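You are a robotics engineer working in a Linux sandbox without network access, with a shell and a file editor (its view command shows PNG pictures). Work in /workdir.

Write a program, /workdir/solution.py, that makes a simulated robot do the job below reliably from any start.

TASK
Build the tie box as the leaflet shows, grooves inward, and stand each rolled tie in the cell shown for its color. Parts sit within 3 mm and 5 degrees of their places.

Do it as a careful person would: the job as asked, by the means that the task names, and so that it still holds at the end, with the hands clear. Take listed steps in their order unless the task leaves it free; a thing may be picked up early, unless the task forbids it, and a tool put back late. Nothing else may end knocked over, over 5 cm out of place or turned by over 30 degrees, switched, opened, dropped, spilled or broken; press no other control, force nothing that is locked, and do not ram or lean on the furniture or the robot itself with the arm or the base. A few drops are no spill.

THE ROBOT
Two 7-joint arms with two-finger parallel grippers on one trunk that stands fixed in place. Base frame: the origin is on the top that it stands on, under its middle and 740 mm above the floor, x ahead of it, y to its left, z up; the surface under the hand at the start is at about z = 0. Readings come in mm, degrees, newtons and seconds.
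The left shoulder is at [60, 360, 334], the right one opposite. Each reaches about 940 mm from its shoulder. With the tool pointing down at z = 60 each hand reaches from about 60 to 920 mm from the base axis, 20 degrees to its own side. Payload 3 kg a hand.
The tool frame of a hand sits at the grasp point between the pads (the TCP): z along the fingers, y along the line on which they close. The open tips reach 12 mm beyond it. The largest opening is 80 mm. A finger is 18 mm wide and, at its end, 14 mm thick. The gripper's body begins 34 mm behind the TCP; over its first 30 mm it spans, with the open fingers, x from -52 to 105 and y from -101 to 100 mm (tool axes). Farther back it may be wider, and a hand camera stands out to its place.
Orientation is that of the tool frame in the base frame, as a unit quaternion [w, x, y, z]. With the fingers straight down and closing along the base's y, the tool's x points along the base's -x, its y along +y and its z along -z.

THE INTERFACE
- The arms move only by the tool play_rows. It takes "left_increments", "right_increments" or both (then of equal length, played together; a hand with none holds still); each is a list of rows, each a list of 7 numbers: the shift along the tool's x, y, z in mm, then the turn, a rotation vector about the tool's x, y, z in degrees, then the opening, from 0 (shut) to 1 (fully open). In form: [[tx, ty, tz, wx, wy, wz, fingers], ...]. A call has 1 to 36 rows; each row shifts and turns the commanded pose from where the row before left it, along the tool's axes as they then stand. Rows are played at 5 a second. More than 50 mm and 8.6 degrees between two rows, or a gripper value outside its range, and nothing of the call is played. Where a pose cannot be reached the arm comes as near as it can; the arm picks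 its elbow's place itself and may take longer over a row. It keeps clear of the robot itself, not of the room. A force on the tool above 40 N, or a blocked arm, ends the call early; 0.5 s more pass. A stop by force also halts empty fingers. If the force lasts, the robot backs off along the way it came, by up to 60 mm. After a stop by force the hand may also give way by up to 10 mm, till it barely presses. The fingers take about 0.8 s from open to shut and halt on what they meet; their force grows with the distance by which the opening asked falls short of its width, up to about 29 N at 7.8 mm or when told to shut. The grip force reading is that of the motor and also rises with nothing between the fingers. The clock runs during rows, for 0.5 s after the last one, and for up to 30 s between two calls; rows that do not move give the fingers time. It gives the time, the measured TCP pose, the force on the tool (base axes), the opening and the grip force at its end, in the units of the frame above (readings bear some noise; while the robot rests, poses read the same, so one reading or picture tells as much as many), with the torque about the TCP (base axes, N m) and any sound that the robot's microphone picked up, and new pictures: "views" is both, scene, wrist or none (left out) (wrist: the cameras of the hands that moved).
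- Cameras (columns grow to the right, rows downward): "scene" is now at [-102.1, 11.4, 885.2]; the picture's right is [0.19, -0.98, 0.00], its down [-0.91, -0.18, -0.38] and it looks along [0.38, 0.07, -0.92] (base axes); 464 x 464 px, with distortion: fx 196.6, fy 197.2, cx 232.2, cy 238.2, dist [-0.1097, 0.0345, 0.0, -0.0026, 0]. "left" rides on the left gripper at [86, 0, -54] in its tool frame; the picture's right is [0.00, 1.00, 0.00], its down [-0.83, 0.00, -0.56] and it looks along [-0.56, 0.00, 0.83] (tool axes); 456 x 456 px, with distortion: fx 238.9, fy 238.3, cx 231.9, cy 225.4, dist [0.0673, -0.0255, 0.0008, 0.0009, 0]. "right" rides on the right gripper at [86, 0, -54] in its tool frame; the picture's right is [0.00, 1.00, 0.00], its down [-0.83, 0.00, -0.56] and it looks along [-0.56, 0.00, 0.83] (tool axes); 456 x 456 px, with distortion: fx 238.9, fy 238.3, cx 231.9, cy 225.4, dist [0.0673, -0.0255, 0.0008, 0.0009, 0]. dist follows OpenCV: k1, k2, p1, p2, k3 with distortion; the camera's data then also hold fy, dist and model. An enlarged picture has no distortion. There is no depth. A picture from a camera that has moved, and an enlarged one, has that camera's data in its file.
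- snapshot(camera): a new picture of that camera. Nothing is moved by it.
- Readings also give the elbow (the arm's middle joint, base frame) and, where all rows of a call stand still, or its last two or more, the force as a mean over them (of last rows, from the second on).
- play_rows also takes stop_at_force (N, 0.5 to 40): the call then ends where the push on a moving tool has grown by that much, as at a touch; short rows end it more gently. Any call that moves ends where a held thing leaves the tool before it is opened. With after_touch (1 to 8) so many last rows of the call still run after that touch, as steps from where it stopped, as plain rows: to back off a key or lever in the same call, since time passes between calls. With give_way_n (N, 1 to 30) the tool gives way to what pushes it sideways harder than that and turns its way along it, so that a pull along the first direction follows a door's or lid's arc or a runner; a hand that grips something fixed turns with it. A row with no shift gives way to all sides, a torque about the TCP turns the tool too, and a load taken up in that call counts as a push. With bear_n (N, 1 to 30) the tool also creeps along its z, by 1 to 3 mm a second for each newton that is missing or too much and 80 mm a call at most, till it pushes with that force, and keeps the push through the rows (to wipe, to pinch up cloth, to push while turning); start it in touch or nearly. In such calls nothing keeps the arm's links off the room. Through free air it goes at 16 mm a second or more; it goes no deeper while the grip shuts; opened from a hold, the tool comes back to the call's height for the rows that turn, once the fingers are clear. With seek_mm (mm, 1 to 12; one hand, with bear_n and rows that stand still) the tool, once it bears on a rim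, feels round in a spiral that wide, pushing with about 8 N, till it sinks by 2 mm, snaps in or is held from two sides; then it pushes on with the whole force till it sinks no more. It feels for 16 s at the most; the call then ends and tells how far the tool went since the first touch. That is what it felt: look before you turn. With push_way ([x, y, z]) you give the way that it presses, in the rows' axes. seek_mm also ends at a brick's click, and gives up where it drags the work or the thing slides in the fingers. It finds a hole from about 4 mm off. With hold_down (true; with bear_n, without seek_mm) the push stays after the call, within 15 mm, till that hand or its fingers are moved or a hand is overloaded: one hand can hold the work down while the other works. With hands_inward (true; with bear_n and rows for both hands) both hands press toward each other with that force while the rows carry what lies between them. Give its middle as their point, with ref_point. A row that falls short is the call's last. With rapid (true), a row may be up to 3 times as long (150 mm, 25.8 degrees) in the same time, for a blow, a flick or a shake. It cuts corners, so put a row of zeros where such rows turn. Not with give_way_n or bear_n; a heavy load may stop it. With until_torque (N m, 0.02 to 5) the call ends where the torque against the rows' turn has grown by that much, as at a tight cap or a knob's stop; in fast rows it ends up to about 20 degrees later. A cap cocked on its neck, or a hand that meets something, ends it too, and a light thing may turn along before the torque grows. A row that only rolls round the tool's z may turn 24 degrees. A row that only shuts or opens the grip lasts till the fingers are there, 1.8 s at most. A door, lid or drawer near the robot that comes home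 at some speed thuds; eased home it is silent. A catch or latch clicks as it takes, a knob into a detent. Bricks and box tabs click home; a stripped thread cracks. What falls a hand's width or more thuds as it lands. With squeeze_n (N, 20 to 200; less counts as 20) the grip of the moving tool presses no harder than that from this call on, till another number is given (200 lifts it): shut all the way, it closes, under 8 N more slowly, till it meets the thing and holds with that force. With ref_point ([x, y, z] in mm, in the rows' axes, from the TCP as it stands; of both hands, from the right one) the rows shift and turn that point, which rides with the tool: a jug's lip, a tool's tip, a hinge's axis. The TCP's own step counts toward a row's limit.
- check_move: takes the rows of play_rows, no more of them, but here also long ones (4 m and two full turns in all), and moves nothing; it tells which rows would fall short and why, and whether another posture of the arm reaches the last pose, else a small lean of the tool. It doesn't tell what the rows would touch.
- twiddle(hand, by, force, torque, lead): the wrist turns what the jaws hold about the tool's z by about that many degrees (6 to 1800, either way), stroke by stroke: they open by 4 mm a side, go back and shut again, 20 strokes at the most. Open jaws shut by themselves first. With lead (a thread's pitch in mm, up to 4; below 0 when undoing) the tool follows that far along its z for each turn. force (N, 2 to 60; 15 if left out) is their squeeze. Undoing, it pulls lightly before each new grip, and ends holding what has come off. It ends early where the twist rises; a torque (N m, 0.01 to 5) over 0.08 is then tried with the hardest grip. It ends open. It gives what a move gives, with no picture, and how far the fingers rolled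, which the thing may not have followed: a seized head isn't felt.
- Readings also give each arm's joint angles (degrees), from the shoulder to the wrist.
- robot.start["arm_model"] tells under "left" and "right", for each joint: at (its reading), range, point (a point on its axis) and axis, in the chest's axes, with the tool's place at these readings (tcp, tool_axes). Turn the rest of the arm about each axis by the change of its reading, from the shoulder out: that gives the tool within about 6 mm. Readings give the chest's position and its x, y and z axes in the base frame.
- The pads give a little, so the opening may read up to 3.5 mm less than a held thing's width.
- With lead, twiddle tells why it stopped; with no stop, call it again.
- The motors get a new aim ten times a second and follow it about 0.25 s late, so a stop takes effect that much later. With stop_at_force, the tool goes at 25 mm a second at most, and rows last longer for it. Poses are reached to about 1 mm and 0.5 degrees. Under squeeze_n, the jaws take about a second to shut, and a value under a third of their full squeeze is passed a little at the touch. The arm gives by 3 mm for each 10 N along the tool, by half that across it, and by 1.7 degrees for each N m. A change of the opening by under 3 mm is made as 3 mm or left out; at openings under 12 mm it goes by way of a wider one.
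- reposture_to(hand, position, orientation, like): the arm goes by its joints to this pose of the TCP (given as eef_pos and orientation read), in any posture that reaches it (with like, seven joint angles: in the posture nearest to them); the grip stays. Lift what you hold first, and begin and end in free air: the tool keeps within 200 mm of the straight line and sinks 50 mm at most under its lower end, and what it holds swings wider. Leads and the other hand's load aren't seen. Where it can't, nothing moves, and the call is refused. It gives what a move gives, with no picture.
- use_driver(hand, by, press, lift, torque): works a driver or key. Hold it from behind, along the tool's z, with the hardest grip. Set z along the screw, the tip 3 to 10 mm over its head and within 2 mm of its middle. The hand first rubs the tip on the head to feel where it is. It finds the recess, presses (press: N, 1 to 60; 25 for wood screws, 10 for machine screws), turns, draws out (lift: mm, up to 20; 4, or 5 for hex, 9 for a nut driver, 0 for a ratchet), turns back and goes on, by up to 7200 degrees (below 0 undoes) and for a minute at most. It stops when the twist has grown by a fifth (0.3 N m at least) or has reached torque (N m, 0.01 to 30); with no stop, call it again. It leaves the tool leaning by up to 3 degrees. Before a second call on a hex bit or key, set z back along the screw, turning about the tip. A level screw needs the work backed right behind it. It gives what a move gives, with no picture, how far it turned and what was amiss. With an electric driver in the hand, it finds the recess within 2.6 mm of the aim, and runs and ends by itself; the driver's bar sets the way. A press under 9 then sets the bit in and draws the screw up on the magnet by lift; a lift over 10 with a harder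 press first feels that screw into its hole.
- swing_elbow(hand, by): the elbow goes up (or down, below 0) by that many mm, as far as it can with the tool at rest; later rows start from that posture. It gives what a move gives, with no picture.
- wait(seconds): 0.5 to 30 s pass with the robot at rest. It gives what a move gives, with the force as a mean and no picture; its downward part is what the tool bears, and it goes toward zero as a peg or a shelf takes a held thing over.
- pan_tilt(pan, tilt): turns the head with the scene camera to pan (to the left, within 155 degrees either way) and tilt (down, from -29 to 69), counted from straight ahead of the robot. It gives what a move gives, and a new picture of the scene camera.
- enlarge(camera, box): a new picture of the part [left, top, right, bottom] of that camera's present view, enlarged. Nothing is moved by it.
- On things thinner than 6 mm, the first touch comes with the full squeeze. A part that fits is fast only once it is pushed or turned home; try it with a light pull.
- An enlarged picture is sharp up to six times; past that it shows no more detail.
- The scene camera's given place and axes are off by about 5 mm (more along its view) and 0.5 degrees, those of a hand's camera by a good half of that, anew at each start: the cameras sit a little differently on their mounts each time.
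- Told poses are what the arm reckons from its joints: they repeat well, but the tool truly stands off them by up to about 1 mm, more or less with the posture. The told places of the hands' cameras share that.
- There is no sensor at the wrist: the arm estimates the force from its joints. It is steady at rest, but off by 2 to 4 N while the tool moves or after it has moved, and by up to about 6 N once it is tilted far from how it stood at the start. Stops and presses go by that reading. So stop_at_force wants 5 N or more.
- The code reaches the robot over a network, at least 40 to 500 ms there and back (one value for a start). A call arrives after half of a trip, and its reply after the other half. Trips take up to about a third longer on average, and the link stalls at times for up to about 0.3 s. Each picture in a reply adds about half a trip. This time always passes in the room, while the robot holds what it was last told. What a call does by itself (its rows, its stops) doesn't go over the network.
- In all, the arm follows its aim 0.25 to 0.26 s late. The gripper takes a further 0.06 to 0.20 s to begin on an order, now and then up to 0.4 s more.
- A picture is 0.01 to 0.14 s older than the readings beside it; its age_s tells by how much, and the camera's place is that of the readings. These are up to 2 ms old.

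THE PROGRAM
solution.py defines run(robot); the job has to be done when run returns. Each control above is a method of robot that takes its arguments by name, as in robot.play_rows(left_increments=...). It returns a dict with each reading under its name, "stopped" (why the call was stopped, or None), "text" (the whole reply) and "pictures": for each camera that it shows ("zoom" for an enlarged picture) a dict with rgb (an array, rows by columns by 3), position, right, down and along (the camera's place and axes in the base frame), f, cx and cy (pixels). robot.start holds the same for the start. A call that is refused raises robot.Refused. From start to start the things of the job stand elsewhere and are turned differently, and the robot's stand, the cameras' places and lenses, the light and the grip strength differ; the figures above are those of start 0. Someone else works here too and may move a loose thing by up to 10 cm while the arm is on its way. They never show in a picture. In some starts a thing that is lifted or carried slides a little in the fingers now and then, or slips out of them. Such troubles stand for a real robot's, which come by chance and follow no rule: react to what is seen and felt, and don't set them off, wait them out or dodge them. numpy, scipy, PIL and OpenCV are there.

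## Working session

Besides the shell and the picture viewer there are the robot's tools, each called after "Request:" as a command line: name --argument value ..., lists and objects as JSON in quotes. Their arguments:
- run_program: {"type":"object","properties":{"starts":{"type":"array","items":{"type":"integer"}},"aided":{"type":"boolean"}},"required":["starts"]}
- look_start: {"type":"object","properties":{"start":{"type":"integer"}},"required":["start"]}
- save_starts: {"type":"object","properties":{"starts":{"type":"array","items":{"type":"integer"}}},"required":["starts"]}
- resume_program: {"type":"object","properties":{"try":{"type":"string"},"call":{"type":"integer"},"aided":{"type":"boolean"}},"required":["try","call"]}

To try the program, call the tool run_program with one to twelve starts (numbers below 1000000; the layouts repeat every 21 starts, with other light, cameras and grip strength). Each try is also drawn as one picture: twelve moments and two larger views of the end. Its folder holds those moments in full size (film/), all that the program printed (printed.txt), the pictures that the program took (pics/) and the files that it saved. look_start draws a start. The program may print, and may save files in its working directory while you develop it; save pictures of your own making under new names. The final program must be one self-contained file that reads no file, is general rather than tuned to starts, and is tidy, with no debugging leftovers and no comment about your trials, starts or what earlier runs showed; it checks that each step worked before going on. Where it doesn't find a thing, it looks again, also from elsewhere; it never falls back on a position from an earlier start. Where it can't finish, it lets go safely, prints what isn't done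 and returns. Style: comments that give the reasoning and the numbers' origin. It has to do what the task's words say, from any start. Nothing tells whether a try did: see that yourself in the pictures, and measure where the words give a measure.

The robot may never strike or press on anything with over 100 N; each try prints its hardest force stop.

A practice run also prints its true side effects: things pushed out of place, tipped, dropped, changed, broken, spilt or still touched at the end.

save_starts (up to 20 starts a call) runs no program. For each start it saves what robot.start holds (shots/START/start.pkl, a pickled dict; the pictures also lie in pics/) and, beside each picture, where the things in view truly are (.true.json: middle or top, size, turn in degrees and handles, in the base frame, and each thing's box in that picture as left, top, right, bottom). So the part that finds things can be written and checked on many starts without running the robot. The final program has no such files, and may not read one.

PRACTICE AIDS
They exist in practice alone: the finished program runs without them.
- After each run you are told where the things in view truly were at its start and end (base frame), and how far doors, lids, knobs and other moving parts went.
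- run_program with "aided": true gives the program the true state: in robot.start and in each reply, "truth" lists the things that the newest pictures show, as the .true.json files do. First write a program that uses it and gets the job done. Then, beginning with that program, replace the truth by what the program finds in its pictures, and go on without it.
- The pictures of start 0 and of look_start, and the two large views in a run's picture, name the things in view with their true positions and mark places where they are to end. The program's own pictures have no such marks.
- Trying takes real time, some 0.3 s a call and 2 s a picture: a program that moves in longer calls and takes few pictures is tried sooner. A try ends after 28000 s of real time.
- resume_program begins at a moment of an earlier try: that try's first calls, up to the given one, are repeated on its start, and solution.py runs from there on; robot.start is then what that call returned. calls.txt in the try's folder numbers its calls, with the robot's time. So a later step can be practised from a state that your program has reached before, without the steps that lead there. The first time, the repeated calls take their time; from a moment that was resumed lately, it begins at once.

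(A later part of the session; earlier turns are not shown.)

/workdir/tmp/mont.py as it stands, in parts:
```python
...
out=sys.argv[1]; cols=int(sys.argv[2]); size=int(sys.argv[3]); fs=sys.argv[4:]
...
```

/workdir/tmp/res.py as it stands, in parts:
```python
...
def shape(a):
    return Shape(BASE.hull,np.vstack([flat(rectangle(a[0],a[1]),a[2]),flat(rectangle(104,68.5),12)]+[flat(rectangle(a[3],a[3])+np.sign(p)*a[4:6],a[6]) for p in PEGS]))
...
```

Request:
run_program --starts '[130,131,132,133,134,135,136,137,138,139,140,141]'

```text
start 130: the program ran to its end; ended at 1049 s after 704 calls; force stops 0; side effects: none; picture: runs/048_start130/film.png
truly, at the start (base frame, mm): tie box base middle [318.0, 212.0, 16.0], turned -88.0 degrees; corner post middle [407.0, -114.0, 30.0], turned -167.0 degrees; corner post middle [272.0, -42.0, 30.0], turned -171.0 degrees; corner post middle [213.0, -21.0, 30.0], turned -129.0 degrees; corner post middle [101.0, 155.0, 30.0], turned 9.0 degrees; long wall middle [263.0, 585.0, 33.0], turned 33.0 degrees; long wall middle [282.0, 555.0, 33.0], turned 33.0 degrees; long divider middle [302.0, 525.0, 31.0], turned 33.0 degrees; short wall middle [322.0, 495.0, 33.0], turned 33.0 degrees; short wall middle [342.0, 464.0, 33.0], turned 33.0 degrees; cross divider middle [361.0, 434.0, 31.0], turned 33.0 degrees; cross divider middle [381.0, 404.0, 31.0], turned 33.0 degrees; red silk tie middle [346.0, -48.0, 38.0], turned 69.0 degrees; blue silk tie middle [308.0, -141.0, 38.0], turned 153.0 degrees; yellow silk tie middle [539.0, 13.0, 38.0], turned -39.0 degrees; green silk tie middle [200.0, -255.0, 38.0], turned 132.0 degrees
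truly, at the end (base frame, mm): tie box base middle [316.0, 211.0, 16.0], turned -88.0 degrees; corner post middle [238.0, 317.0, 48.0], turned -88.0 degrees; corner post middle [384.0, 323.0, 48.0], turned -178.0 degrees; corner post middle [393.0, 105.0, 48.0], turned 92.0 degrees; corner post middle [247.0, 99.0, 48.0], turned 3.0 degrees; long wall middle [242.0, 209.0, 43.0], turned -88.0 degrees; long wall middle [388.0, 215.0, 43.0], turned 92.0 degrees; long divider middle [315.0, 212.0, 41.0], turned -88.0 degrees; short wall middle [311.0, 320.0, 43.0], turned -178.0 degrees; short wall middle [319.0, 102.0, 43.0], turned 2.0 degrees; cross divider middle [316.0, 177.0, 41.0], turned 2.0 degrees; cross divider middle [313.0, 248.0, 41.0], turned 2.0 degrees; red silk tie middle [276.0, 282.0, 56.0], turned 41.0 degrees; blue silk tie middle [279.0, 210.0, 56.0], turned 79.0 degrees; yellow silk tie middle [282.0, 139.0, 56.0], turned 172.0 degrees; green silk tie middle [347.0, 283.0, 56.0], turned 179.0 degrees
the right arm cannot go there: it found no way there; nothing moved; looking again
the right arm was stopped: stopped (right hand): the held thing left the tool; the commanded pose is now the measured one; looking again
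The box is built and each tie stands in its cell.

start 131: the program ran to its end; ended at 1037 s after 685 calls; force stops 0; side effects: none; picture: runs/048_start131/film.png
truly, at the start (base frame, mm): tie box base middle [280.0, -91.0, 16.0], turned 88.0 degrees; corner post middle [358.0, -259.0, 30.0], turned -169.0 degrees; corner post middle [372.0, -596.0, 30.0], turned 54.0 degrees; corner post middle [197.0, -294.0, 30.0], turned 174.0 degrees; long wall middle [363.0, 317.0, 33.0], turned 1.0 degrees; long wall middle [363.0, 281.0, 33.0], turned 1.0 degrees; long divider middle [364.0, 245.0, 31.0], turned 1.0 degrees; short wall middle [364.0, 209.0, 33.0], turned 1.0 degrees; short wall middle [364.0, 173.0, 33.0], turned 1.0 degrees; cross divider middle [365.0, 137.0, 31.0], turned 1.0 degrees; cross divider middle [365.0, 101.0, 31.0], turned 1.0 degrees; red silk tie middle [338.0, -430.0, 38.0], turned 62.0 degrees; blue silk tie middle [310.0, -527.0, 38.0], turned 180.0 degrees; green silk tie middle [514.0, -392.0, 38.0], turned -153.0 degrees; purple silk tie middle [32.0, -196.0, 38.0], turned -142.0 degrees; leaflet middle [605.0, -118.0, 133.0], turned -93.0 degrees
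truly, at the end (base frame, mm): tie box base middle [281.0, -91.0, 16.0], turned 88.0 degrees; corner post middle [203.0, -197.0, 48.0], turned -2.0 degrees; corner post middle [212.0, 21.0, 48.0], turned -92.0 degrees; corner post middle [350.0, -203.0, 48.0], turned 87.0 degrees; corner post middle [359.0, 15.0, 48.0], turned 178.0 degrees; long wall middle [207.0, -88.0, 43.0], turned -92.0 degrees; long wall middle [355.0, -94.0, 43.0], turned 88.0 degrees; long divider middle [280.0, -91.0, 41.0], turned 87.0 degrees; short wall middle [286.0, 18.0, 43.0], turned 178.0 degrees; short wall middle [276.0, -200.0, 43.0], turned -2.0 degrees; cross divider middle [282.0, -55.0, 41.0], turned -3.0 degrees; cross divider middle [279.0, -126.0, 41.0], turned -2.0 degrees; red silk tie middle [312.0, -163.0, 56.0], turned 74.0 degrees; blue silk tie middle [317.0, -92.0, 56.0], turned -17.0 degrees; yellow silk tie middle [319.0, -21.0, 56.0], turned -77.0 degrees; green silk tie middle [243.0, -160.0, 56.0], turned -20.0 degrees
The box is built and each tie stands in its cell.

start 132: the program ran to its end; ended at 1113 s after 694 calls; force stops 0; side effects: none; picture: runs/048_start132/film.png
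truly, at the start (base frame, mm): tie box base middle [304.0, 212.0, 16.0], turned -87.0 degrees; corner post middle [211.0, -11.0, 30.0], turned 21.0 degrees; corner post middle [340.0, -160.0, 30.0], turned -55.0 degrees; corner post middle [523.0, -200.0, 30.0], turned -52.0 degrees; corner post middle [175.0, 145.0, 30.0], turned 31.0 degrees; long wall middle [253.0, 629.0, 33.0], turned 8.0 degrees; long wall middle [259.0, 594.0, 33.0], turned 8.0 degrees; long divider middle [264.0, 558.0, 31.0], turned 8.0 degrees; short wall middle [269.0, 523.0, 33.0], turned 8.0 degrees; short wall middle [274.0, 487.0, 33.0], turned 8.0 degrees; cross divider middle [280.0, 451.0, 31.0], turned 8.0 degrees; cross divider middle [285.0, 416.0, 31.0], turned 8.0 degrees; red silk tie middle [233.0, -163.0, 38.0], turned -165.0 degrees; blue silk tie middle [55.0, 205.0, 38.0], turned -150.0 degrees; yellow silk tie middle [195.0, -293.0, 38.0], turned 56.0 degrees; green silk tie middle [65.0, -122.0, 38.0], turned 121.0 degrees
truly, at the end (base frame, mm): tie box base middle [339.0, 192.0, 16.0], turned -86.0 degrees; corner post middle [419.0, 88.0, 48.0], turned 94.0 degrees; corner post middle [406.0, 305.0, 48.0], turned -176.0 degrees; corner post middle [260.0, 296.0, 48.0], turned -86.0 degrees; corner post middle [274.0, 79.0, 48.0], turned 4.0 degrees; long wall middle [413.0, 196.0, 43.0], turned 94.0 degrees; long wall middle [267.0, 186.0, 43.0], turned -86.0 degrees; long divider middle [340.0, 191.0, 41.0], turned -86.0 degrees; short wall middle [347.0, 83.0, 43.0], turned 4.0 degrees; short wall middle [332.0, 301.0, 43.0], turned -176.0 degrees; cross divider middle [342.0, 156.0, 41.0], turned 4.0 degrees; cross divider middle [337.0, 227.0, 41.0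], turned 4.0 degrees; red silk tie middle [299.0, 260.0, 56.0], turned 108.0 degrees; blue silk tie middle [304.0, 189.0, 56.0], turned -102.0 degrees; yellow silk tie middle [309.0, 119.0, 56.0], turned -90.0 degrees; green silk tie middle [370.0, 263.0, 56.0], turned -176.0 degrees
The box is built and each tie stands in its cell.

start 133: the program ran to its end; ended at 1128 s after 731 calls; force stops 0; side effects: none; picture: runs/048_start133/film.png
truly, at the start (base frame, mm): tie box base middle [254.0, 289.0, 16.0], turned -78.0 degrees; corner post middle [184.0, 95.0, 30.0], turned -39.0 degrees; corner post middle [184.0, 21.0, 30.0], turned 171.0 degrees; corner post middle [286.0, -144.0, 30.0], turned 84.0 degrees; corner post middle [160.0, -93.0, 30.0], turned -109.0 degrees; long divider middle [184.0, 622.0, 31.0], turned 34.0 degrees; short wall middle [225.0, 562.0, 33.0], turned 34.0 degrees; cross divider middle [245.0, 532.0, 31.0], turned 34.0 degrees; cross divider middle [265.0, 503.0, 31.0], turned 34.0 degrees; red silk tie middle [247.0, -31.0, 38.0], turned -110.0 degrees; blue silk tie middle [341.0, 32.0, 38.0], turned 159.0 degrees; yellow silk tie middle [424.0, -79.0, 38.0], turned 74.0 degrees; green silk tie middle [255.0, -267.0, 38.0], turned -157.0 degrees; purple silk tie middle [113.0, -224.0, 38.0], turned 144.0 degrees; white silk tie middle [85.0, 151.0, 38.0], turned 142.0 degrees; lid middle [590.0, -350.0, 190.0], turned -90.0 degrees
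truly, at the end (base frame, mm): tie box base middle [291.0, 147.0, 16.0], turned -83.0 degrees; corner post middle [206.0, 247.0, 48.0], turned -85.0 degrees; corner post middle [351.0, 263.0, 48.0], turned -174.0 degrees; corner post middle [231.0, 30.0, 48.0], turned 7.0 degrees; corner post middle [376.0, 47.0, 48.0], turned 97.0 degrees; long wall middle [218.0, 139.0, 43.0], turned -83.0 degrees; long wall middle [363.0, 156.0, 43.0], turned 97.0 degrees; long divider middle [290.0, 147.0, 41.0], turned -84.0 degrees; short wall middle [278.0, 255.0, 43.0], turned -173.0 degrees; short wall middle [303.0, 39.0, 43.0], turned 7.0 degrees; cross divider middle [286.0, 183.0, 41.0], turned 6.0 degrees; cross divider middle [294.0, 112.0, 41.0], turned 6.0 degrees; red silk tie middle [247.0, 213.0, 56.0], turned -73.0 degrees; blue silk tie middle [255.0, 143.0, 56.0], turned 105.0 degrees; yellow silk tie middle [263.0, 72.0, 56.0], turned 126.0 degrees; green silk tie middle [317.0, 223.0, 56.0], turned -165.0 degrees
The box is built and each tie stands in its cell.

start 134: the program ran to its end; ended at 997 s after 741 calls; force stops 0; side effects: none; picture: runs/048_start134/film.png
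truly, at the start (base frame, mm): tie box base middle [269.0, 156.0, 16.0], turned 175.0 degrees; corner post middle [433.0, -232.0, 30.0], turned -118.0 degrees; corner post middle [297.0, -1.0, 30.0], turned 159.0 degrees; corner post middle [119.0, 22.0, 30.0], turned 17.0 degrees; corner post middle [288.0, -392.0, 30.0], turned 43.0 degrees; long wall middle [424.0, 529.0, 33.0], turned -20.0 degrees; long wall middle [412.0, 495.0, 33.0], turned -20.0 degrees; long divider middle [400.0, 461.0, 31.0], turned -20.0 degrees; short wall middle [387.0, 427.0, 33.0], turned -20.0 degrees; short wall middle [375.0, 393.0, 33.0], turned -20.0 degrees; cross divider middle [363.0, 359.0, 31.0], turned -20.0 degrees; cross divider middle [351.0, 325.0, 31.0], turned -20.0 degrees; red silk tie middle [198.0, 6.0, 38.0], turned -172.0 degrees; blue silk tie middle [280.0, -144.0, 38.0], turned -106.0 degrees; yellow silk tie middle [498.0, -324.0, 38.0], turned 97.0 degrees; green silk tie middle [48.0, -224.0, 38.0], turned 170.0 degrees
truly, at the end (base frame, mm): tie box base middle [305.0, 138.0, 16.0], turned 175.0 degrees; corner post middle [419.0, 202.0, 48.0], turned 174.0 degrees; corner post middle [192.0, 73.0, 48.0], turned -5.0 degrees; corner post middle [203.0, 219.0, 48.0], turned -95.0 degrees; corner post middle [408.0, 56.0, 48.0], turned 86.0 degrees; long wall middle [311.0, 211.0, 43.0], turned 175.0 degrees; long wall middle [299.0, 64.0, 43.0], turned -4.0 degrees; long divider middle [305.0, 137.0, 41.0], turned -4.0 degrees; short wall middle [413.0, 129.0, 43.0], turned 85.0 degrees; short wall middle [197.0, 146.0, 43.0], turned -94.0 degrees; cross divider middle [270.0, 140.0, 41.0], turned -95.0 degrees; cross divider middle [341.0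, 135.0, 41.0], turned 86.0 degrees; red silk tie middle [379.0, 167.0, 56.0], turned -176.0 degrees; blue silk tie middle [308.0, 173.0, 56.0], turned -95.0 degrees; yellow silk tie middle [237.0, 179.0, 56.0], turned 93.0 degrees; green silk tie middle [373.0, 96.0, 56.0], turned -135.0 degrees
the right arm was stopped: stopped (right hand): the held thing left the tool; the commanded pose is now the measured one; looking again
the left arm was stopped: stopped in row 3 (left hand): the held thing left the tool; the commanded pose is now the measured one; looking again
the left arm cannot go there: it falls short; looking again
the left arm cannot go there: it falls short; looking again
The box is built and each tie stands in its cell.

start 135: the program ran to its end; ended at 993 s after 679 calls; force stops 0; side effects: none; picture: runs/048_start135/film.png
truly, at the start (base frame, mm): tie box base middle [302.0, 27.0, 16.0], turned 5.0 degrees; corner post middle [435.0, -203.0, 30.0], turned 166.0 degrees; corner post middle [348.0, -307.0, 30.0], turned 1.0 degrees; corner post middle [234.0, -122.0, 30.0], turned -108.0 degrees; long wall middle [302.0, 387.0, 33.0], turned -25.0 degrees; long wall middle [286.0, 355.0, 33.0], turned -25.0 degrees; long divider middle [271.0, 322.0, 31.0], turned -25.0 degrees; short wall middle [256.0, 289.0, 33.0], turned -25.0 degrees; short wall middle [241.0, 257.0, 33.0], turned -25.0 degrees; cross divider middle [226.0, 224.0, 31.0], turned -25.0 degrees; cross divider middle [211.0, 191.0, 31.0], turned -25.0 degrees; red silk tie middle [497.0, -274.0, 38.0], turned 8.0 degrees; blue silk tie middle [346.0, -156.0, 38.0], turned 148.0 degrees; yellow silk tie middle [279.0, -338.0, 38.0], turned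 2.0 degrees; green silk tie middle [479.0, -379.0, 38.0], turned 98.0 degrees; purple silk tie middle [51.0, -164.0, 38.0], turned -15.0 degrees
truly, at the end (base frame, mm): tie box base middle [301.0, 24.0, 16.0], turned 4.0 degrees; corner post middle [187.0, 89.0, 48.0], turned -86.0 degrees; corner post middle [404.0, 105.0, 48.0], turned -175.0 degrees; corner post middle [198.0, -57.0, 48.0], turned 4.0 degrees; corner post middle [415.0, -41.0, 48.0], turned 94.0 degrees; long wall middle [306.0, -49.0, 43.0], turned 4.0 degrees; long wall middle [295.0, 97.0, 43.0], turned -176.0 degrees; long divider middle [301.0, 24.0, 41.0], turned 4.0 degrees; short wall middle [409.0, 32.0, 43.0], turned 94.0 degrees; short wall middle [192.0, 16.0, 43.0], turned -86.0 degrees; cross divider middle [266.0, 22.0, 41.0], turned -86.0 degrees; cross divider middle [336.0, 27.0, 41.0], turned -86.0 degrees; red silk tie middle [233.0, -15.0, 56.0], turned 118.0 degrees; blue silk tie middle [304.0, -11.0, 56.0], turned -104.0 degrees; yellow silk tie middle [375.0, -6.0, 56.0], turned -84.0 degrees; green silk tie middle [228.0, 55.0, 56.0], turned 117.0 degrees
the right arm was stopped: stopped in row 4 (right hand): the held thing left the tool; the commanded pose is now the measured one; looking again
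The box is built and each tie stands in its cell.

start 136: the program ran to its end; ended at 888 s after 602 calls; force stops 0; side effects: none; picture: runs/048_start136/film.png
truly, at the start (base frame, mm): tie box base middle [270.0, 206.0, 16.0], turned -97.0 degrees; corner post middle [256.0, -5.0, 30.0], turned 164.0 degrees; corner post middle [438.0, -53.0, 30.0], turned 95.0 degrees; corner post middle [86.0, 183.0, 30.0], turned -39.0 degrees; corner post middle [222.0, -165.0, 30.0], turned 162.0 degrees; long wall middle [419.0, 611.0, 33.0], turned -14.0 degrees; long wall middle [411.0, 576.0, 33.0], turned -14.0 degrees; long divider middle [402.0, 541.0, 31.0], turned -14.0 degrees; short wall middle [393.0, 506.0, 33.0], turned -14.0 degrees; short wall middle [384.0, 471.0, 33.0], turned -14.0 degrees; cross divider middle [375.0, 436.0, 31.0], turned -14.0 degrees; cross divider middle [366.0, 401.0, 31.0], turned -14.0 degrees; red silk tie middle [212.0, -276.0, 38.0], turned -179.0 degrees; blue silk tie middle [144.0, 1.0, 38.0], turned 104.0 degrees; yellow silk tie middle [349.0, -314.0, 38.0], turned 135.0 degrees; green silk tie middle [300.0, -211.0, 38.0], turned 54.0 degrees
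truly, at the end (base frame, mm): tie box base middle [302.0, 180.0, 16.0], turned -97.0 degrees; corner post middle [387.0, 280.0, 48.0], turned 173.0 degrees; corner post middle [242.0, 297.0, 48.0], turned -97.0 degrees; corner post middle [216.0, 81.0, 48.0], turned -6.0 degrees; corner post middle [362.0, 64.0, 48.0], turned 83.0 degrees; long wall middle [375.0, 172.0, 43.0], turned 83.0 degrees; long wall middle [229.0, 190.0, 43.0], turned -97.0 degrees; long divider middle [302.0, 181.0, 41.0], turned -96.0 degrees; short wall middle [314.0, 288.0, 43.0], turned 173.0 degrees; short wall middle [289.0, 72.0, 43.0], turned -7.0 degrees; cross divider middle [306.0, 217.0, 41.0], turned -7.0 degrees; cross divider middle [298.0, 145.0, 41.0], turned -7.0 degrees; red silk tie middle [275.0, 255.0, 56.0], turned 99.0 degrees; blue silk tie middle [266.0, 185.0, 56.0], turned 67.0 degrees; yellow silk tie middle [258.0, 113.0, 56.0], turned 158.0 degrees; green silk tie middle [345.0, 247.0, 56.0], turned 78.0 degrees
The box is built and each tie stands in its cell.

start 137: the program ran to its end; ended at 1170 s after 793 calls; force stops 0; side effects: none; picture: runs/048_start137/film.png
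truly, at the start (base frame, mm): tie box base middle [296.0, 228.0, 16.0], turned -7.0 degrees; corner post middle [443.0, 0.0, 30.0], turned 79.0 degrees; corner post middle [126.0, 102.0, 30.0], turned -77.0 degrees; corner post middle [188.0, 34.0, 30.0], turned -146.0 degrees; long wall middle [312.0, 594.0, 33.0], turned -2.0 degrees; long wall middle [311.0, 558.0, 33.0], turned -2.0 degrees; long divider middle [310.0, 522.0, 31.0], turned -2.0 degrees; short wall middle [309.0, 486.0, 33.0], turned -2.0 degrees; short wall middle [308.0, 450.0, 33.0], turned -2.0 degrees; cross divider middle [306.0, 414.0, 31.0], turned -2.0 degrees; cross divider middle [305.0, 378.0, 31.0], turned -2.0 degrees; red silk tie middle [348.0, 32.0, 38.0], turned 157.0 degrees; blue silk tie middle [101.0, -191.0, 38.0], turned -11.0 degrees; yellow silk tie middle [277.0, -178.0, 38.0], turned -12.0 degrees; green silk tie middle [232.0, -308.0, 38.0], turned -43.0 degrees; purple silk tie middle [212.0, -42.0, 38.0], turned 98.0 degrees
truly, at the end (base frame, mm): tie box base middle [332.0, 208.0, 16.0], turned -6.0 degrees; corner post middle [448.0, 269.0, 48.0], turned 172.0 degrees; corner post middle [233.0, 293.0, 48.0], turned -95.0 degrees; corner post middle [216.0, 148.0, 48.0], turned -6.0 degrees; corner post middle [432.0, 124.0, 48.0], turned 84.0 degrees; long wall middle [340.0, 282.0, 43.0], turned 174.0 degrees; long wall middle [324.0, 136.0, 43.0], turned -6.0 degrees; long divider middle [332.0, 209.0, 41.0], turned -6.0 degrees; short wall middle [225.0, 221.0, 43.0], turned -96.0 degrees; short wall middle [440.0, 196.0, 43.0], turned 84.0 degrees; cross divider middle [368.0, 205.0, 41.0], turned -96.0 degrees; cross divider middle [297.0, 213.0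, 41.0], turned -96.0 degrees; red silk tie middle [258.0, 182.0, 56.0], turned -149.0 degrees; blue silk tie middle [329.0, 173.0, 56.0], turned -123.0 degrees; yellow silk tie middle [398.0, 166.0, 56.0], turned -5.0 degrees; green silk tie middle [265.0, 252.0, 56.0], turned -125.0 degrees
the left arm was stopped: stopped in row 4 (left hand): the held thing left the tool; the commanded pose is now the measured one; looking again
the right arm was stopped: stopped in row 3 (right hand): the held thing left the tool; the commanded pose is now the measured one; looking again
the right arm was stopped: stopped (right hand): the held thing left the tool; the commanded pose is now the measured one; looking again
the right arm was stopped: stopped (right hand): the held thing left the tool; the commanded pose is now the measured one; looking again
the left arm was stopped: stopped (left hand): the held thing left the tool; the commanded pose is now the measured one; looking again
The box is built and each tie stands in its cell.

start 138: the program ran to its end; ended at 1076 s after 654 calls; force stops 0; side effects: none; picture: runs/048_start138/film.png
truly, at the start (base frame, mm): tie box base middle [234.0, 97.0, 16.0], turned -65.0 degrees; corner post middle [224.0, -184.0, 30.0], turned 23.0 degrees; corner post middle [430.0, -35.0, 30.0], turned 3.0 degrees; corner post middle [181.0, -120.0, 30.0], turned -56.0 degrees; corner post middle [78.0, -168.0, 30.0], turned 36.0 degrees; long wall middle [369.0, 515.0, 33.0], turned -30.0 degrees; long wall middle [351.0, 484.0, 33.0], turned -30.0 degrees; long divider middle [333.0, 453.0, 31.0], turned -30.0 degrees; short wall middle [315.0, 421.0, 33.0], turned -30.0 degrees; short wall middle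 [297.0, 390.0, 33.0], turned -30.0 degrees; cross divider middle [280.0, 359.0, 31.0], turned -30.0 degrees; cross divider middle [262.0, 328.0, 31.0], turned -30.0 degrees; red silk tie middle [373.0, -199.0, 38.0], turned 81.0 degrees; blue silk tie middle [247.0, -109.0, 38.0], turned 165.0 degrees; yellow silk tie middle [416.0, -319.0, 38.0], turned -160.0 degrees; green silk tie middle [119.0, -232.0, 38.0], turned -2.0 degrees
truly, at the end (base frame, mm): tie box base middle [234.0, 97.0, 16.0], turned -65.0 degrees; corner post middle [214.0, -33.0, 48.0], turned 25.0 degrees; corner post middle [122.0, 164.0, 48.0], turned -66.0 degrees; corner post middle [254.0, 226.0, 48.0], turned -154.0 degrees; corner post middle [346.0, 29.0, 48.0], turned 115.0 degrees; long wall middle [301.0, 128.0, 43.0], turned 115.0 degrees; long wall middle [168.0, 66.0, 43.0], turned -65.0 degrees; long divider middle [235.0, 97.0, 41.0], turned -65.0 degrees; short wall middle [189.0, 195.0, 43.0], turned -155.0 degrees; short wall middle [281.0, -2.0, 43.0], turned 25.0 degrees; cross divider middle [250.0, 65.0, 41.0], turned -155.0 degrees; cross divider middle [219.0, 130.0, 41.0], turned -155.0 degrees; red silk tie middle [172.0, 146.0, 56.0], turned 31.0 degrees; blue silk tie middle [201.0, 81.0, 56.0], turned -155.0 degrees; yellow silk tie middle [232.0, 18.0, 56.0], turned 135.0 degrees; green silk tie middle [235.0, 175.0, 56.0], turned -34.0 degrees
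the left arm was stopped: stopped (left hand): the held thing left the tool; the commanded pose is now the measured one; looking again
The box is built and each tie stands in its cell.

start 139: the program ran to its end; ended at 901 s after 642 calls; force stops 0; side effects: none; picture: runs/048_start139/film.png
truly, at the start (base frame, mm): tie box base middle [274.0, 122.0, 16.0], turned -92.0 degrees; corner post middle [19.0, -138.0, 30.0], turned -123.0 degrees; corner post middle [375.0, -275.0, 30.0], turned -170.0 degrees; corner post middle [228.0, -284.0, 30.0], turned -48.0 degrees; corner post middle [369.0, -346.0, 30.0], turned -130.0 degrees; long wall middle [318.0, 503.0, 33.0], turned -23.0 degrees; long wall middle [305.0, 469.0, 33.0], turned -23.0 degrees; long divider middle [291.0, 436.0, 31.0], turned -23.0 degrees; short wall middle [277.0, 403.0, 33.0], turned -23.0 degrees; short wall middle [263.0, 370.0, 33.0], turned -23.0 degrees; cross divider middle [249.0, 337.0, 31.0], turned -23.0 degrees; cross divider middle [235.0, 303.0, 31.0], turned -23.0 degrees; red silk tie middle [491.0, -210.0, 38.0], turned -175.0 degrees; blue silk tie middle [299.0, -93.0, 38.0], turned 140.0 degrees; yellow silk tie middle [174.0, -152.0, 38.0], turned 73.0 degrees; green silk tie middle [45.0, 107.0, 38.0], turned 104.0 degrees
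truly, at the end (base frame, mm): tie box base middle [274.0, 121.0, 16.0], turned -92.0 degrees; corner post middle [351.0, 228.0, 48.0], turned 179.0 degrees; corner post middle [198.0, 15.0, 48.0], turned -1.0 degrees; corner post middle [344.0, 11.0, 48.0], turned 88.0 degrees; corner post middle [204.0, 232.0, 48.0], turned -92.0 degrees; long wall middle [201.0, 123.0, 43.0], turned -92.0 degrees; long wall middle [348.0, 119.0, 43.0], turned 88.0 degrees; long divider middle [275.0, 121.0, 41.0], turned -91.0 degrees; short wall middle [272.0, 13.0, 43.0], turned -2.0 degrees; short wall middle [277.0, 230.0, 43.0], turned 178.0 degrees; cross divider middle [274.0, 86.0, 41.0], turned -1.0 degrees; cross divider middle [275.0, 157.0, 41.0], turned -1.0 degrees; red silk tie middle [240.0, 193.0, 56.0], turned 168.0 degrees; blue silk tie middle [238.0, 121.0, 56.0], turned 3.0 degrees; yellow silk tie middle [237.0, 51.0, 56.0], turned -169.0 degrees; green silk tie middle [312.0, 191.0, 56.0], turned 102.0 degrees
the left arm cannot go there: it falls short; looking again
The box is built and each tie stands in its cell.

start 140: the program ran to its end; ended at 1089 s after 717 calls; force stops 0; side effects: none; picture: runs/048_start140/film.png
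truly, at the start (base frame, mm): tie box base middle [287.0, 195.0, 16.0], turned -76.0 degrees; corner post middle [93.0, 26.0, 30.0], turned 114.0 degrees; corner post middle [393.0, -112.0, 30.0], turned 72.0 degrees; corner post middle [70.0, -205.0, 30.0], turned -127.0 degrees; corner post middle [337.0, -275.0, 30.0], turned -3.0 degrees; long wall middle [279.0, 626.0, 33.0], turned -3.0 degrees; long wall middle [278.0, 590.0, 33.0], turned -3.0 degrees; long divider middle [276.0, 554.0, 31.0], turned -3.0 degrees; short wall middle [274.0, 518.0, 33.0], turned -3.0 degrees; short wall middle [272.0, 482.0, 33.0], turned -3.0 degrees; cross divider middle [270.0, 446.0, 31.0], turned -3.0 degrees; cross divider middle [268.0, 410.0, 31.0], turned -3.0 degrees; red silk tie middle [60.0, 120.0, 38.0], turned 87.0 degrees; blue silk tie middle [-27.0, -113.0, 38.0], turned 131.0 degrees; yellow silk tie middle [243.0, -15.0, 38.0], turned 85.0 degrees; green silk tie middle [106.0, -107.0, 38.0], turned 78.0 degrees
truly, at the end (base frame, mm): tie box base middle [292.0, 118.0, 16.0], turned -74.0 degrees; corner post middle [391.0, 33.0, 48.0], turned 105.0 degrees; corner post middle [192.0, 203.0, 48.0], turned -75.0 degrees; corner post middle [333.0, 242.0, 48.0], turned -164.0 degrees; corner post middle [251.0, -6.0, 48.0], turned 16.0 degrees; long wall middle [362.0, 138.0, 43.0], turned 105.0 degrees; long wall middle [221.0, 98.0, 43.0], turned -74.0 degrees; long divider middle [292.0, 118.0, 41.0], turned -74.0 degrees; short wall middle [262.0, 222.0, 43.0], turned -164.0 degrees; short wall middle [321.0, 14.0, 43.0], turned 16.0 degrees; cross divider middle [282.0, 152.0, 41.0], turned 16.0 degrees; cross divider middle [301.0, 84.0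, 41.0], turned 16.0 degrees; red silk tie middle [238.0, 177.0, 56.0], turned 13.0 degrees; blue silk tie middle [257.0, 109.0, 56.0], turned 132.0 degrees; yellow silk tie middle [277.0, 39.0, 56.0], turned 27.0 degrees; green silk tie middle [307.0, 196.0, 56.0], turned 94.0 degrees
the left arm cannot go there: it found no way there; nothing moved; looking again
the left arm cannot go there: it found no way there; nothing moved; looking again
the left arm cannot go there: no way is free; looking again
The box is built and each tie stands in its cell.

start 141: the program ran to its end; ended at 1218 s after 659 calls; force stops 0; side effects: none; picture: runs/048_start141/film.png
truly, at the start (base frame, mm): tie box base middle [290.0, 200.0, 16.0], turned -90.0 degrees; corner post middle [421.0, 14.0, 30.0], turned 43.0 degrees; corner post middle [439.0, 178.0, 30.0], turned 24.0 degrees; corner post middle [124.0, -98.0, 30.0], turned 60.0 degrees; corner post middle [116.0, 73.0, 30.0], turned 114.0 degrees; long wall middle [302.0, 608.0, 33.0], turned -27.0 degrees; long wall middle [286.0, 575.0, 33.0], turned -27.0 degrees; long divider middle [270.0, 543.0, 31.0], turned -27.0 degrees; short wall middle [254.0, 511.0, 33.0], turned -27.0 degrees; short wall middle [238.0, 479.0, 33.0], turned -27.0 degrees; cross divider middle [222.0, 446.0, 31.0], turned -27.0 degrees; cross divider middle [206.0, 414.0, 31.0], turned -27.0 degrees; red silk tie middle [316.0, -3.0, 38.0], turned 44.0 degrees; blue silk tie middle [464.0, -198.0, 38.0], turned 4.0 degrees; yellow silk tie middle [209.0, -116.0, 38.0], turned 6.0 degrees; green silk tie middle [216.0, -2.0, 38.0], turned 17.0 degrees
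truly, at the end (base frame, mm): tie box base middle [318.0, 172.0, 16.0], turned -90.0 degrees; corner post middle [244.0, 280.0, 48.0], turned -90.0 degrees; corner post middle [391.0, 281.0, 48.0], turned -179.0 degrees; corner post middle [392.0, 64.0, 48.0], turned 91.0 degrees; corner post middle [246.0, 63.0, 48.0], turned 1.0 degrees; long wall middle [392.0, 173.0, 43.0], turned 90.0 degrees; long wall middle [245.0, 172.0, 43.0], turned -90.0 degrees; long divider middle [319.0, 172.0, 41.0], turned -90.0 degrees; short wall middle [318.0, 281.0, 43.0], turned -179.0 degrees; short wall middle [318.0, 63.0, 43.0], turned 1.0 degrees; cross divider middle [319.0, 137.0, 41.0], turned 0.0 degrees; cross divider middle [319.0, 207.0, 41.0], turned 0.0 degrees; red silk tie middle [283.0, 243.0, 56.0], turned 149.0 degrees; blue silk tie middle [282.0, 172.0, 56.0], turned 19.0 degrees; yellow silk tie middle [283.0, 100.0, 56.0], turned -84.0 degrees; green silk tie middle [354.0, 243.0, 56.0], turned 17.0 degrees
The box is built and each tie stands in its cell.
```

```bash
cd /workdir && ls runs/048_start130 runs/048_start130/film; ls runs/048_start130/pics | tail -5; grep -l "truly" runs/048_start130/* 2>/dev/null; cat tmp/mont.py; cat > tmp/truth48.py <<'E'
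import numpy as np
# base; 4 posts; 2 long; long div; 2 short; 2 cross; red blue yellow green   (x, y, yaw) as told after the run
D={
130:"316 211 -88;238 317 -88;384 323 -178;393 105 92;247 99 3;242 209 -88;388 215 92;315 212 -88;311 320 -178;319 102 2;316 177 2;313 248 2;276 282;279 210;282 139;347 283",
131:"281 -91 88;203 -197 -2;212 21 -92;350 -203 87;359 15 178;207 -88 -92;355 -94 88;280 -91 87;286 18 178;276 -200 -2;282 -55 -3;279 -126 -2;312 -163;317 -92;319 -21;243 -160",
132:"339 192 -86;419 88 94;406 305 -176;260 296 -86;274 79 4;413 196 94;267 186 -86;340 191 -86;347 83 4;332 301 -176;342 156 4;337 227 4;299 260;304 189;309 119;370 263",
133:"291 147 -83;206 247 -85;351 263 -174;231 30 7;376 47 97;218 139 -83;363 156 97;290 147 -84;278 255 -173;303 39 7;286 183 6;294 112 6;247 213;255 143;263 72;317 223",
134:"305 138 175;419 202 174;192 73 -5;203 219 -95;408 56 86;311 211 175;299 64 -4;305 137 -4;413 129 85;197 146 -94;270 140 -95;341 135 86;379 167;308 173;237 179;373 96",
135:"301 24 4;187 89 -86;404 105 -175;198 -57 4;415 -41 94;306 -49 4;295 97 -176;301 24 4;409 32 94;192 16 -86;266 22 -86;336 27 -86;233 -15;304 -11;375 -6;228 55",
136:"302 180 -97;387 280 173;242 297 -97;216 81 -6;362 64 83;375 172 83;229 190 -97;302 181 -96;314 288 173;289 72 -7;306 217 -7;298 145 -7;275 255;266 185;258 113;345 247",
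137:"332 208 -6;448 269 172;233 293 -95;216 148 -6;432 124 84;340 282 174;324 136 -6;332 209 -6;225 221 -96;440 196 84;368 205 -96;297 213 -96;258 182;329 173;398 166;265 252",
138:"234 97 -65;214 -33 25;122 164 -66;254 226 -154;346 29 115;301 128 115;168 66 -65;235 97 -65;189 195 -155;281 -2 25;250 65 -155;219 130 -155;172 146;201 81;232 18;235 175",
139:"274 121 -92;351 228 179;198 15 -1;344 11 88;204 232 -92;201 123 -92;348 119 88;275 121 -91;272 13 -2;277 230 178;274 86 -1;275 157 -1;240 193;238 121;237 51;312 191",
140:"292 118 -74;391 33 105;192 203 -75;333 242 -164;251 -6 16;362 138 105;221 98 -74;292 118 -74;262 222 -164;321 14 16;282 152 16;301 84 16;238 177;257 109;277 39;307 196",
141:"318 172 -90;244 280 -90;391 281 -179;392 64 91;246 63 1;392 173 90;245 172 -90;319 172 -90;318 281 -179;318 63 1;319 137 0;319 207 0;283 243;282 172;283 100;354 243"}
P=[(-108.5,-73,0),(108.5,-73,90),(108.5,73,180),(-108.5,73,270)]
G=[P]*4+[[(0,-73,0),(0,73,180)]]*2+[[(0,0,0),(0,0,180)]]+[[(108.5,0,90),(-108.5,0,270)]]*2+[[(x,0,a) for x in(-35.5,35.5) for a in(90,270)]]*2+[[(-71,-35.5,0)],[(0,-35.5,0)],[(71,-35.5,0)],[(-71,35.5,0)]]
N='post post post post long long ldiv short short cross cross red blue yellow green'.split()
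for s,t in D.items():
    r=[list(map(float,x.split())) for x in t.split(';')]; b=r[0]; a=np.radians(b[2]); R=np.array([[np.cos(a),np.sin(a)],[-np.sin(a),np.cos(a)]]); out=[]
    for n,p,g in zip(N,r[1:],G):
        q=R@(np.array(p[:2])-b[:2])
        out.append(min(((np.hypot(*(q-x[:2])),abs((p[2]-b[2]-x[2]+180)%360-180) if len(p)>2 else 0,n) for x in g),key=lambda e:e[0]+e[1]/10))
    m=max(out); d=max(out,key=lambda e:e[1]); print(s,'%.1f mm %s'%(m[0],m[2]),'%.0f deg %s'%(d[1],d[2]))
E
python tmp/truth48.py
```

```text
runs/048_start130:
calls.txt
film
film.png
pics
printed.txt
solution.py

runs/048_start130/film:
00_0s.png
01_34s.png
02_83s.png
03_117s.png
04_168s.png
05_235s.png
06_377s.png
07_519s.png
08_641s.png
09_751s.png
10_925s.png
11_1049s.png
750_zoom.png
755_zoom.json
755_zoom.png
758_zoom.json
758_zoom.png
runs/048_start130/solution.py
import sys,cv2,numpy as np
out=sys.argv[1]; cols=int(sys.argv[2]); size=int(sys.argv[3]); fs=sys.argv[4:]
ims=[]
for f in fs:
    im=cv2.imread(f); h,w=im.shape[:2]; s=size/max(h,w)
    im=cv2.resize(im,None,fx=s,fy=s,interpolation=cv2.INTER_CUBIC if s>1 else cv2.INTER_AREA)
    c=np.zeros((size,size,3),np.uint8); c[:im.shape[0],:im.shape[1]]=im[:size,:size]
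    cv2.putText(c,f.split('/')[-1][:-4],(3,14),0,0.5,(0,255,255),1)
    ims.append(c)
while len(ims)%cols: ims.append(np.zeros_like(ims[0]))
cv2.imwrite(out,np.vstack([np.hstack(ims[i:i+cols]) for i in range(0,len(ims),cols)]))
130 2.4 mm red 1 deg post
131 2.0 mm red 1 deg post
132 2.4 mm green 0 deg post
133 1.4 mm yellow 2 deg post
134 2.3 mm post 1 deg post
135 1.4 mm red 1 deg post
136 1.8 mm cross 1 deg post
137 1.9 mm red 2 deg post
138 1.8 mm green 1 deg post
139 1.8 mm short 1 deg post
140 1.4 mm post 1 deg post
141 1.4 mm long 1 deg post
```

```bash
cd /workdir && awk '/===== yellow tie/{f=1} f' runs/046_start97/log.txt | grep -E "yellow|gripped|box|rows" | cut -c1-150 | head -70; python - <<'E'
import cv2,glob,numpy as np
ims=[]
for s in range(130,142):
    im=cv2.imread(sorted(glob.glob(f'/workdir/runs/048_start{s}/pics/*_zoom.png'))[-1]); h,w=im.shape[:2]; k=300/max(h,w)
    im=cv2.resize(im,None,fx=k,fy=k,interpolation=cv2.INTER_AREA); c=np.zeros((300,300,3),np.uint8); c[:im.shape[0],:im.shape[1]]=im[:300,:300]
    cv2.putText(c,str(s),(3,16),0,.6,(0,255,255),2); ims.append(c)
cv2.imwrite('/workdir/tmp/end48.png',np.vstack([np.hstack(ims[i:i+4]) for i in (0,4,8)]))
E
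```

```text
===== yellow tie left 15 lean 0 [ 0.  0. 66.] [ 71.  -35.5] [  74.   16.    4.  133.   -2.   31. -176.] [ 62. -12.  -2. 159.  -1.  33. 103.]
#848 t1226 rows l 2 [-87.6 765.4 425.6] F [ 0.2 -0.8 -0.1] T [0.3  0.05 0.16] w 65.8 left joints allow a turn about the tool's z of: [220.0, -120.0] 
  locate yellow tie 0.79 True [ 175.5 -152. ] [3. 0. 0.]
  locate yellow tie 0.78 True [ 175.5 -152. ] [0. 0. 0.]
#859 t1247 rows l 1 [ 175.3 -151.7  120.8] F [-0.5 -0.6 -0.9] T [ 0.11 -0.2  -0.05] w 65.8 left joints allow a turn about the tool's z of: [70.0, -330
#860 t1250 rows l 3 [ 175.6 -152.7   65.8] F [0.3 0.5 0.6] T [0.11 0.02 0.06] w 65.8 left joints allow a turn about the tool's z of: [70.0, -300.0] 
#861 t1252 rows l 2 [ 175.6 -152.7   65.9] F [0.1 0.4 0.6] T [ 0.1  -0.01  0.06] w 51.3 left joints allow a turn about the tool's z of: [70.0, -300.0]
gripped 51.3 [ 0.7   0.08  0.1  -0.16 -0.02 -0.11] [0.1 0.4 0.6]
#862 t1253 rows l 3 [ 175.5 -151.8  121.6] F [-0.5  0.  -1.1] T [ 0.07 -0.06  0.12] w 51.3 left joints allow a turn about the tool's z of: [70.0, -330
  box 0.90 2532 [ 1.62  2.82  0.39  0.17  0.04 -0.36] z 0.39 tilt 0.17
#874 t1272 rows l 5 [251.3  25.8 138.5] F [-0.9 -1.2 -0.2] T [0.24 0.   0.14] w 51.3 left joints allow a turn about the tool's z of: [310.0, -10.0] 
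  box 0.87 2856 [ 0.46 -0.14 -0.27  0.05  0.03 -0.04] z 0.12 tilt 0.23
#876 t1276 rows l 10 [251.6  25.2  84. ] F [0.4 0.9 5.4] T [0.18 0.14 0.02] w 51.3 left joints allow a turn about the tool's z of: [360.0, -20.0] 
#877 t1278 rows l 2 [251.6  25.3  83.9] F [ 0.5 -0.4 -0.4] T [ 0.14 -0.02  0.03] w 58.2 left joints allow a turn about the tool's z of: [360.0, -20.0]
#878 t1280 rows l 5 [251.4  26.  174.3] F [-0.7  0.4 -1.3] T [ 0.09 -0.08  0.1 ] w 58.2 left joints allow a turn about the tool's z of: [350.0, -20.0]
  box 0.90 2820 [-0.61  0.1   0.45 -0.04 -0.02  0.04] z 0.56 tilt 0.19
  seat yellow tie 1.18 True [ 1.  -2.5  0.  -0.  -0.  -0. ]
  box 0.92 4004 [-1.71 -1.65 -0.22  0.    0.01  0.09] z -0.22 tilt 0.01
  seat yellow tie 1.18 True [ 0.5 -3.   0.  -0.  -0.   0. ]
===== adjust yellow tie left [ 0.5 -3.   0.  -0.  -0.   0. ]
#883 t1287 rows l 2 [343.9 126.3 233.8] F [-0.1  0.3 -0.3] T [ 0.02 -0.12  0.14] w 58.2 left joints allow a turn about the tool's z of: [320.0, -70.0]
  box 0.90 2996 [ 2.1   1.76  0.21  0.2   0.05 -0.13] z 0.21 tilt 0.21
  seat yellow tie 1.17 True [ 1.  -2.5 -0.  -0.  -0.   0. ]
#887 t1292 rows l 1 [254.8  25.4 156. ] F [-0.4 -0.4 -1.3] T [0.14 0.   0.07] w 58.2 left joints allow a turn about the tool's z of: [320.0, -20.0] 
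#888 t1295 rows l 4 [255.1  24.7  83.8] F [-0.4 -0.2  0.5] T [-0.01 -0.05  0.12] w 58.2 left joints allow a turn about the tool's z of: [360.0, -20.0]
#889 t1297 rows l 2 [255.   24.6  83.8] F [-0.2 -0.7  1.1] T [0.07 0.01 0.05] w 51.1 left joints allow a turn about the tool's z of: [360.0, -20.0] 
gripped 51.1 [ 0.18 -0.42  0.2   0.24  0.34  0.01] [-0.2 -0.7  1.1]
#890 t1298 rows l 2 [252.6  25.6  87.4] F [-0.2 -1.4  0.6] T [0.28 0.03 0.05] w 51.1 left joints allow a turn about the tool's z of: [360.0, -20.0] 
#891 t1301 rows l 4 [252.8  25.7  83.9] F [-1.2  1.   5.2] T [ 0.25 -0.05  0.06] w 51.1 left joints allow a turn about the tool's z of: [360.0, -20.0]
#892 t1303 rows l 2 [252.6  26.   84.7] F [-0.2 -0.8 -0.9] T [0.19 0.02 0.07] w 58.2 left joints allow a turn about the tool's z of: [360.0, -20.0] 
#893 t1305 rows l 4 [252.4  26.2 157. ] F [-0.6 -0.1 -0.5] T [ 0.04 -0.03 -0.01] w 58.2 left joints allow a turn about the tool's z of: [320.0, -20.0]
  box 0.90 3032 [-0.08 -0.44  0.63  0.2   0.06  0.01] z 0.63 tilt 0.21
  seat yellow tie 1.18 True [-0.5 -2.5  0.  -0.   0.  -0. ]
  box 0.92 4168 [-1.87 -1.1  -0.12 -0.02  0.    0.15] z -0.12 tilt 0.02
  seat yellow tie 1.18 True [-0.5 -3.  -0.  -0.   0.  -0. ]
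===== adjust yellow tie left [-0.5 -3.  -0.  -0.   0.  -0. ]
#898 t1311 rows l 2 [343.5 125.4 233.9] F [-2.  -0.6 -1. ] T [ 0.01 -0.15  0.26] w 58.2 left joints allow a turn about the tool's z of: [320.0, -70.0]
  box 0.88 2940 [ 1.94  1.21  0.12  0.2   0.05 -0.14] z 0.12 tilt 0.21
  seat yellow tie 1.18 True [-0.5 -2.5  0.  -0.   0.  -0. ]
#902 t1316 rows l 1 [253.   24.3 155.6] F [0.  0.  0.1] T [ 0.03 -0.01  0.15] w 58.2 left joints allow a turn about the tool's z of: [320.0, -20.0] 
#903 t1320 rows l 4 [253.6  24.1  84.3] F [ 0.5 -1.   0.1] T [ 0.03  0.11 -0.02] w 58.2 left joints allow a turn about the tool's z of: [360.0, -20.0]
#904 t1322 rows l 2 [253.6  24.2  84.2] F [ 0.7 -1.1 -0.5] T [ 0.02  0.08 -0.08] w 51.1 left joints allow a turn about the tool's z of: [360.0, -20.0]
gripped 51.1 [-0.23  0.   -0.2  -0.11 -0.04  0.03] [ 0.7 -1.1 -0.5]
#905 t1323 rows l 2 [252.4  25.9  87.5] F [ 1.5 -0.8 -1.4] T [0.09 0.14 0.13] w 51.1 left joints allow a turn about the tool's z of: [360.0, -20.0] 
#906 t1325 rows l 4 [252.2  26.1  84.1] F [0.  0.4 1.8] T [0.06 0.11 0.09] w 51.1 left joints allow a turn about the tool's z of: [360.0, -20.0] 
#907 t1326 rows l 2 [252.2  25.8  83. ] F [ 0.5 -0.2 -0.5] T [0.08 0.13 0.1 ] w 58.0 left joints allow a turn about the tool's z of: [360.0, -20.0] 
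#908 t1327 rows l 4 [252.3  25.7 156.7] F [ 0.  -0.6  0. ] T [ 0.14 -0.05  0.11] w 58.0 left joints allow a turn about the tool's z of: [320.0, -20.0]
  box 0.89 3000 [ 0.01  0.03  0.39  0.2   0.06 -0.  ] z 0.39 tilt 0.20
  seat yellow tie 1.18 True [-0.5 -1.5  0.   0.  -0.  -0. ]
  box 0.92 4008 [-1.86 -1.49 -0.25 -0.01 -0.    0.16] z -0.25 tilt 0.01
  seat yellow tie 1.18 True [-0.5 -2.   0.   0.  -0.  -0. ]
===== adjust yellow tie left [-0.5 -2.   0.   0.  -0.  -0. ]
#913 t1335 rows l 2 [343.9 125.7 233.5] F [ 0.2  0.1 -0.9] T [ 0.   -0.02  0.2 ] w 58.0 left joints allow a turn about the tool's z of: [320.0, -70.0]
  box 0.90 2972 [ 1.93  1.7   0.21  0.21  0.05 -0.16] z 0.21 tilt 0.22
  seat yellow tie 1.18 True [-0.  -1.5  0.   0.  -0.   0. ]
  box 0.92 3980 [-2.04 -1.42 -0.13 -0.   -0.    0.16] z -0.13 tilt 0.00
  seat yellow tie 1.18 True [-0.5 -2.   0.   0.  -0.   0. ]
```

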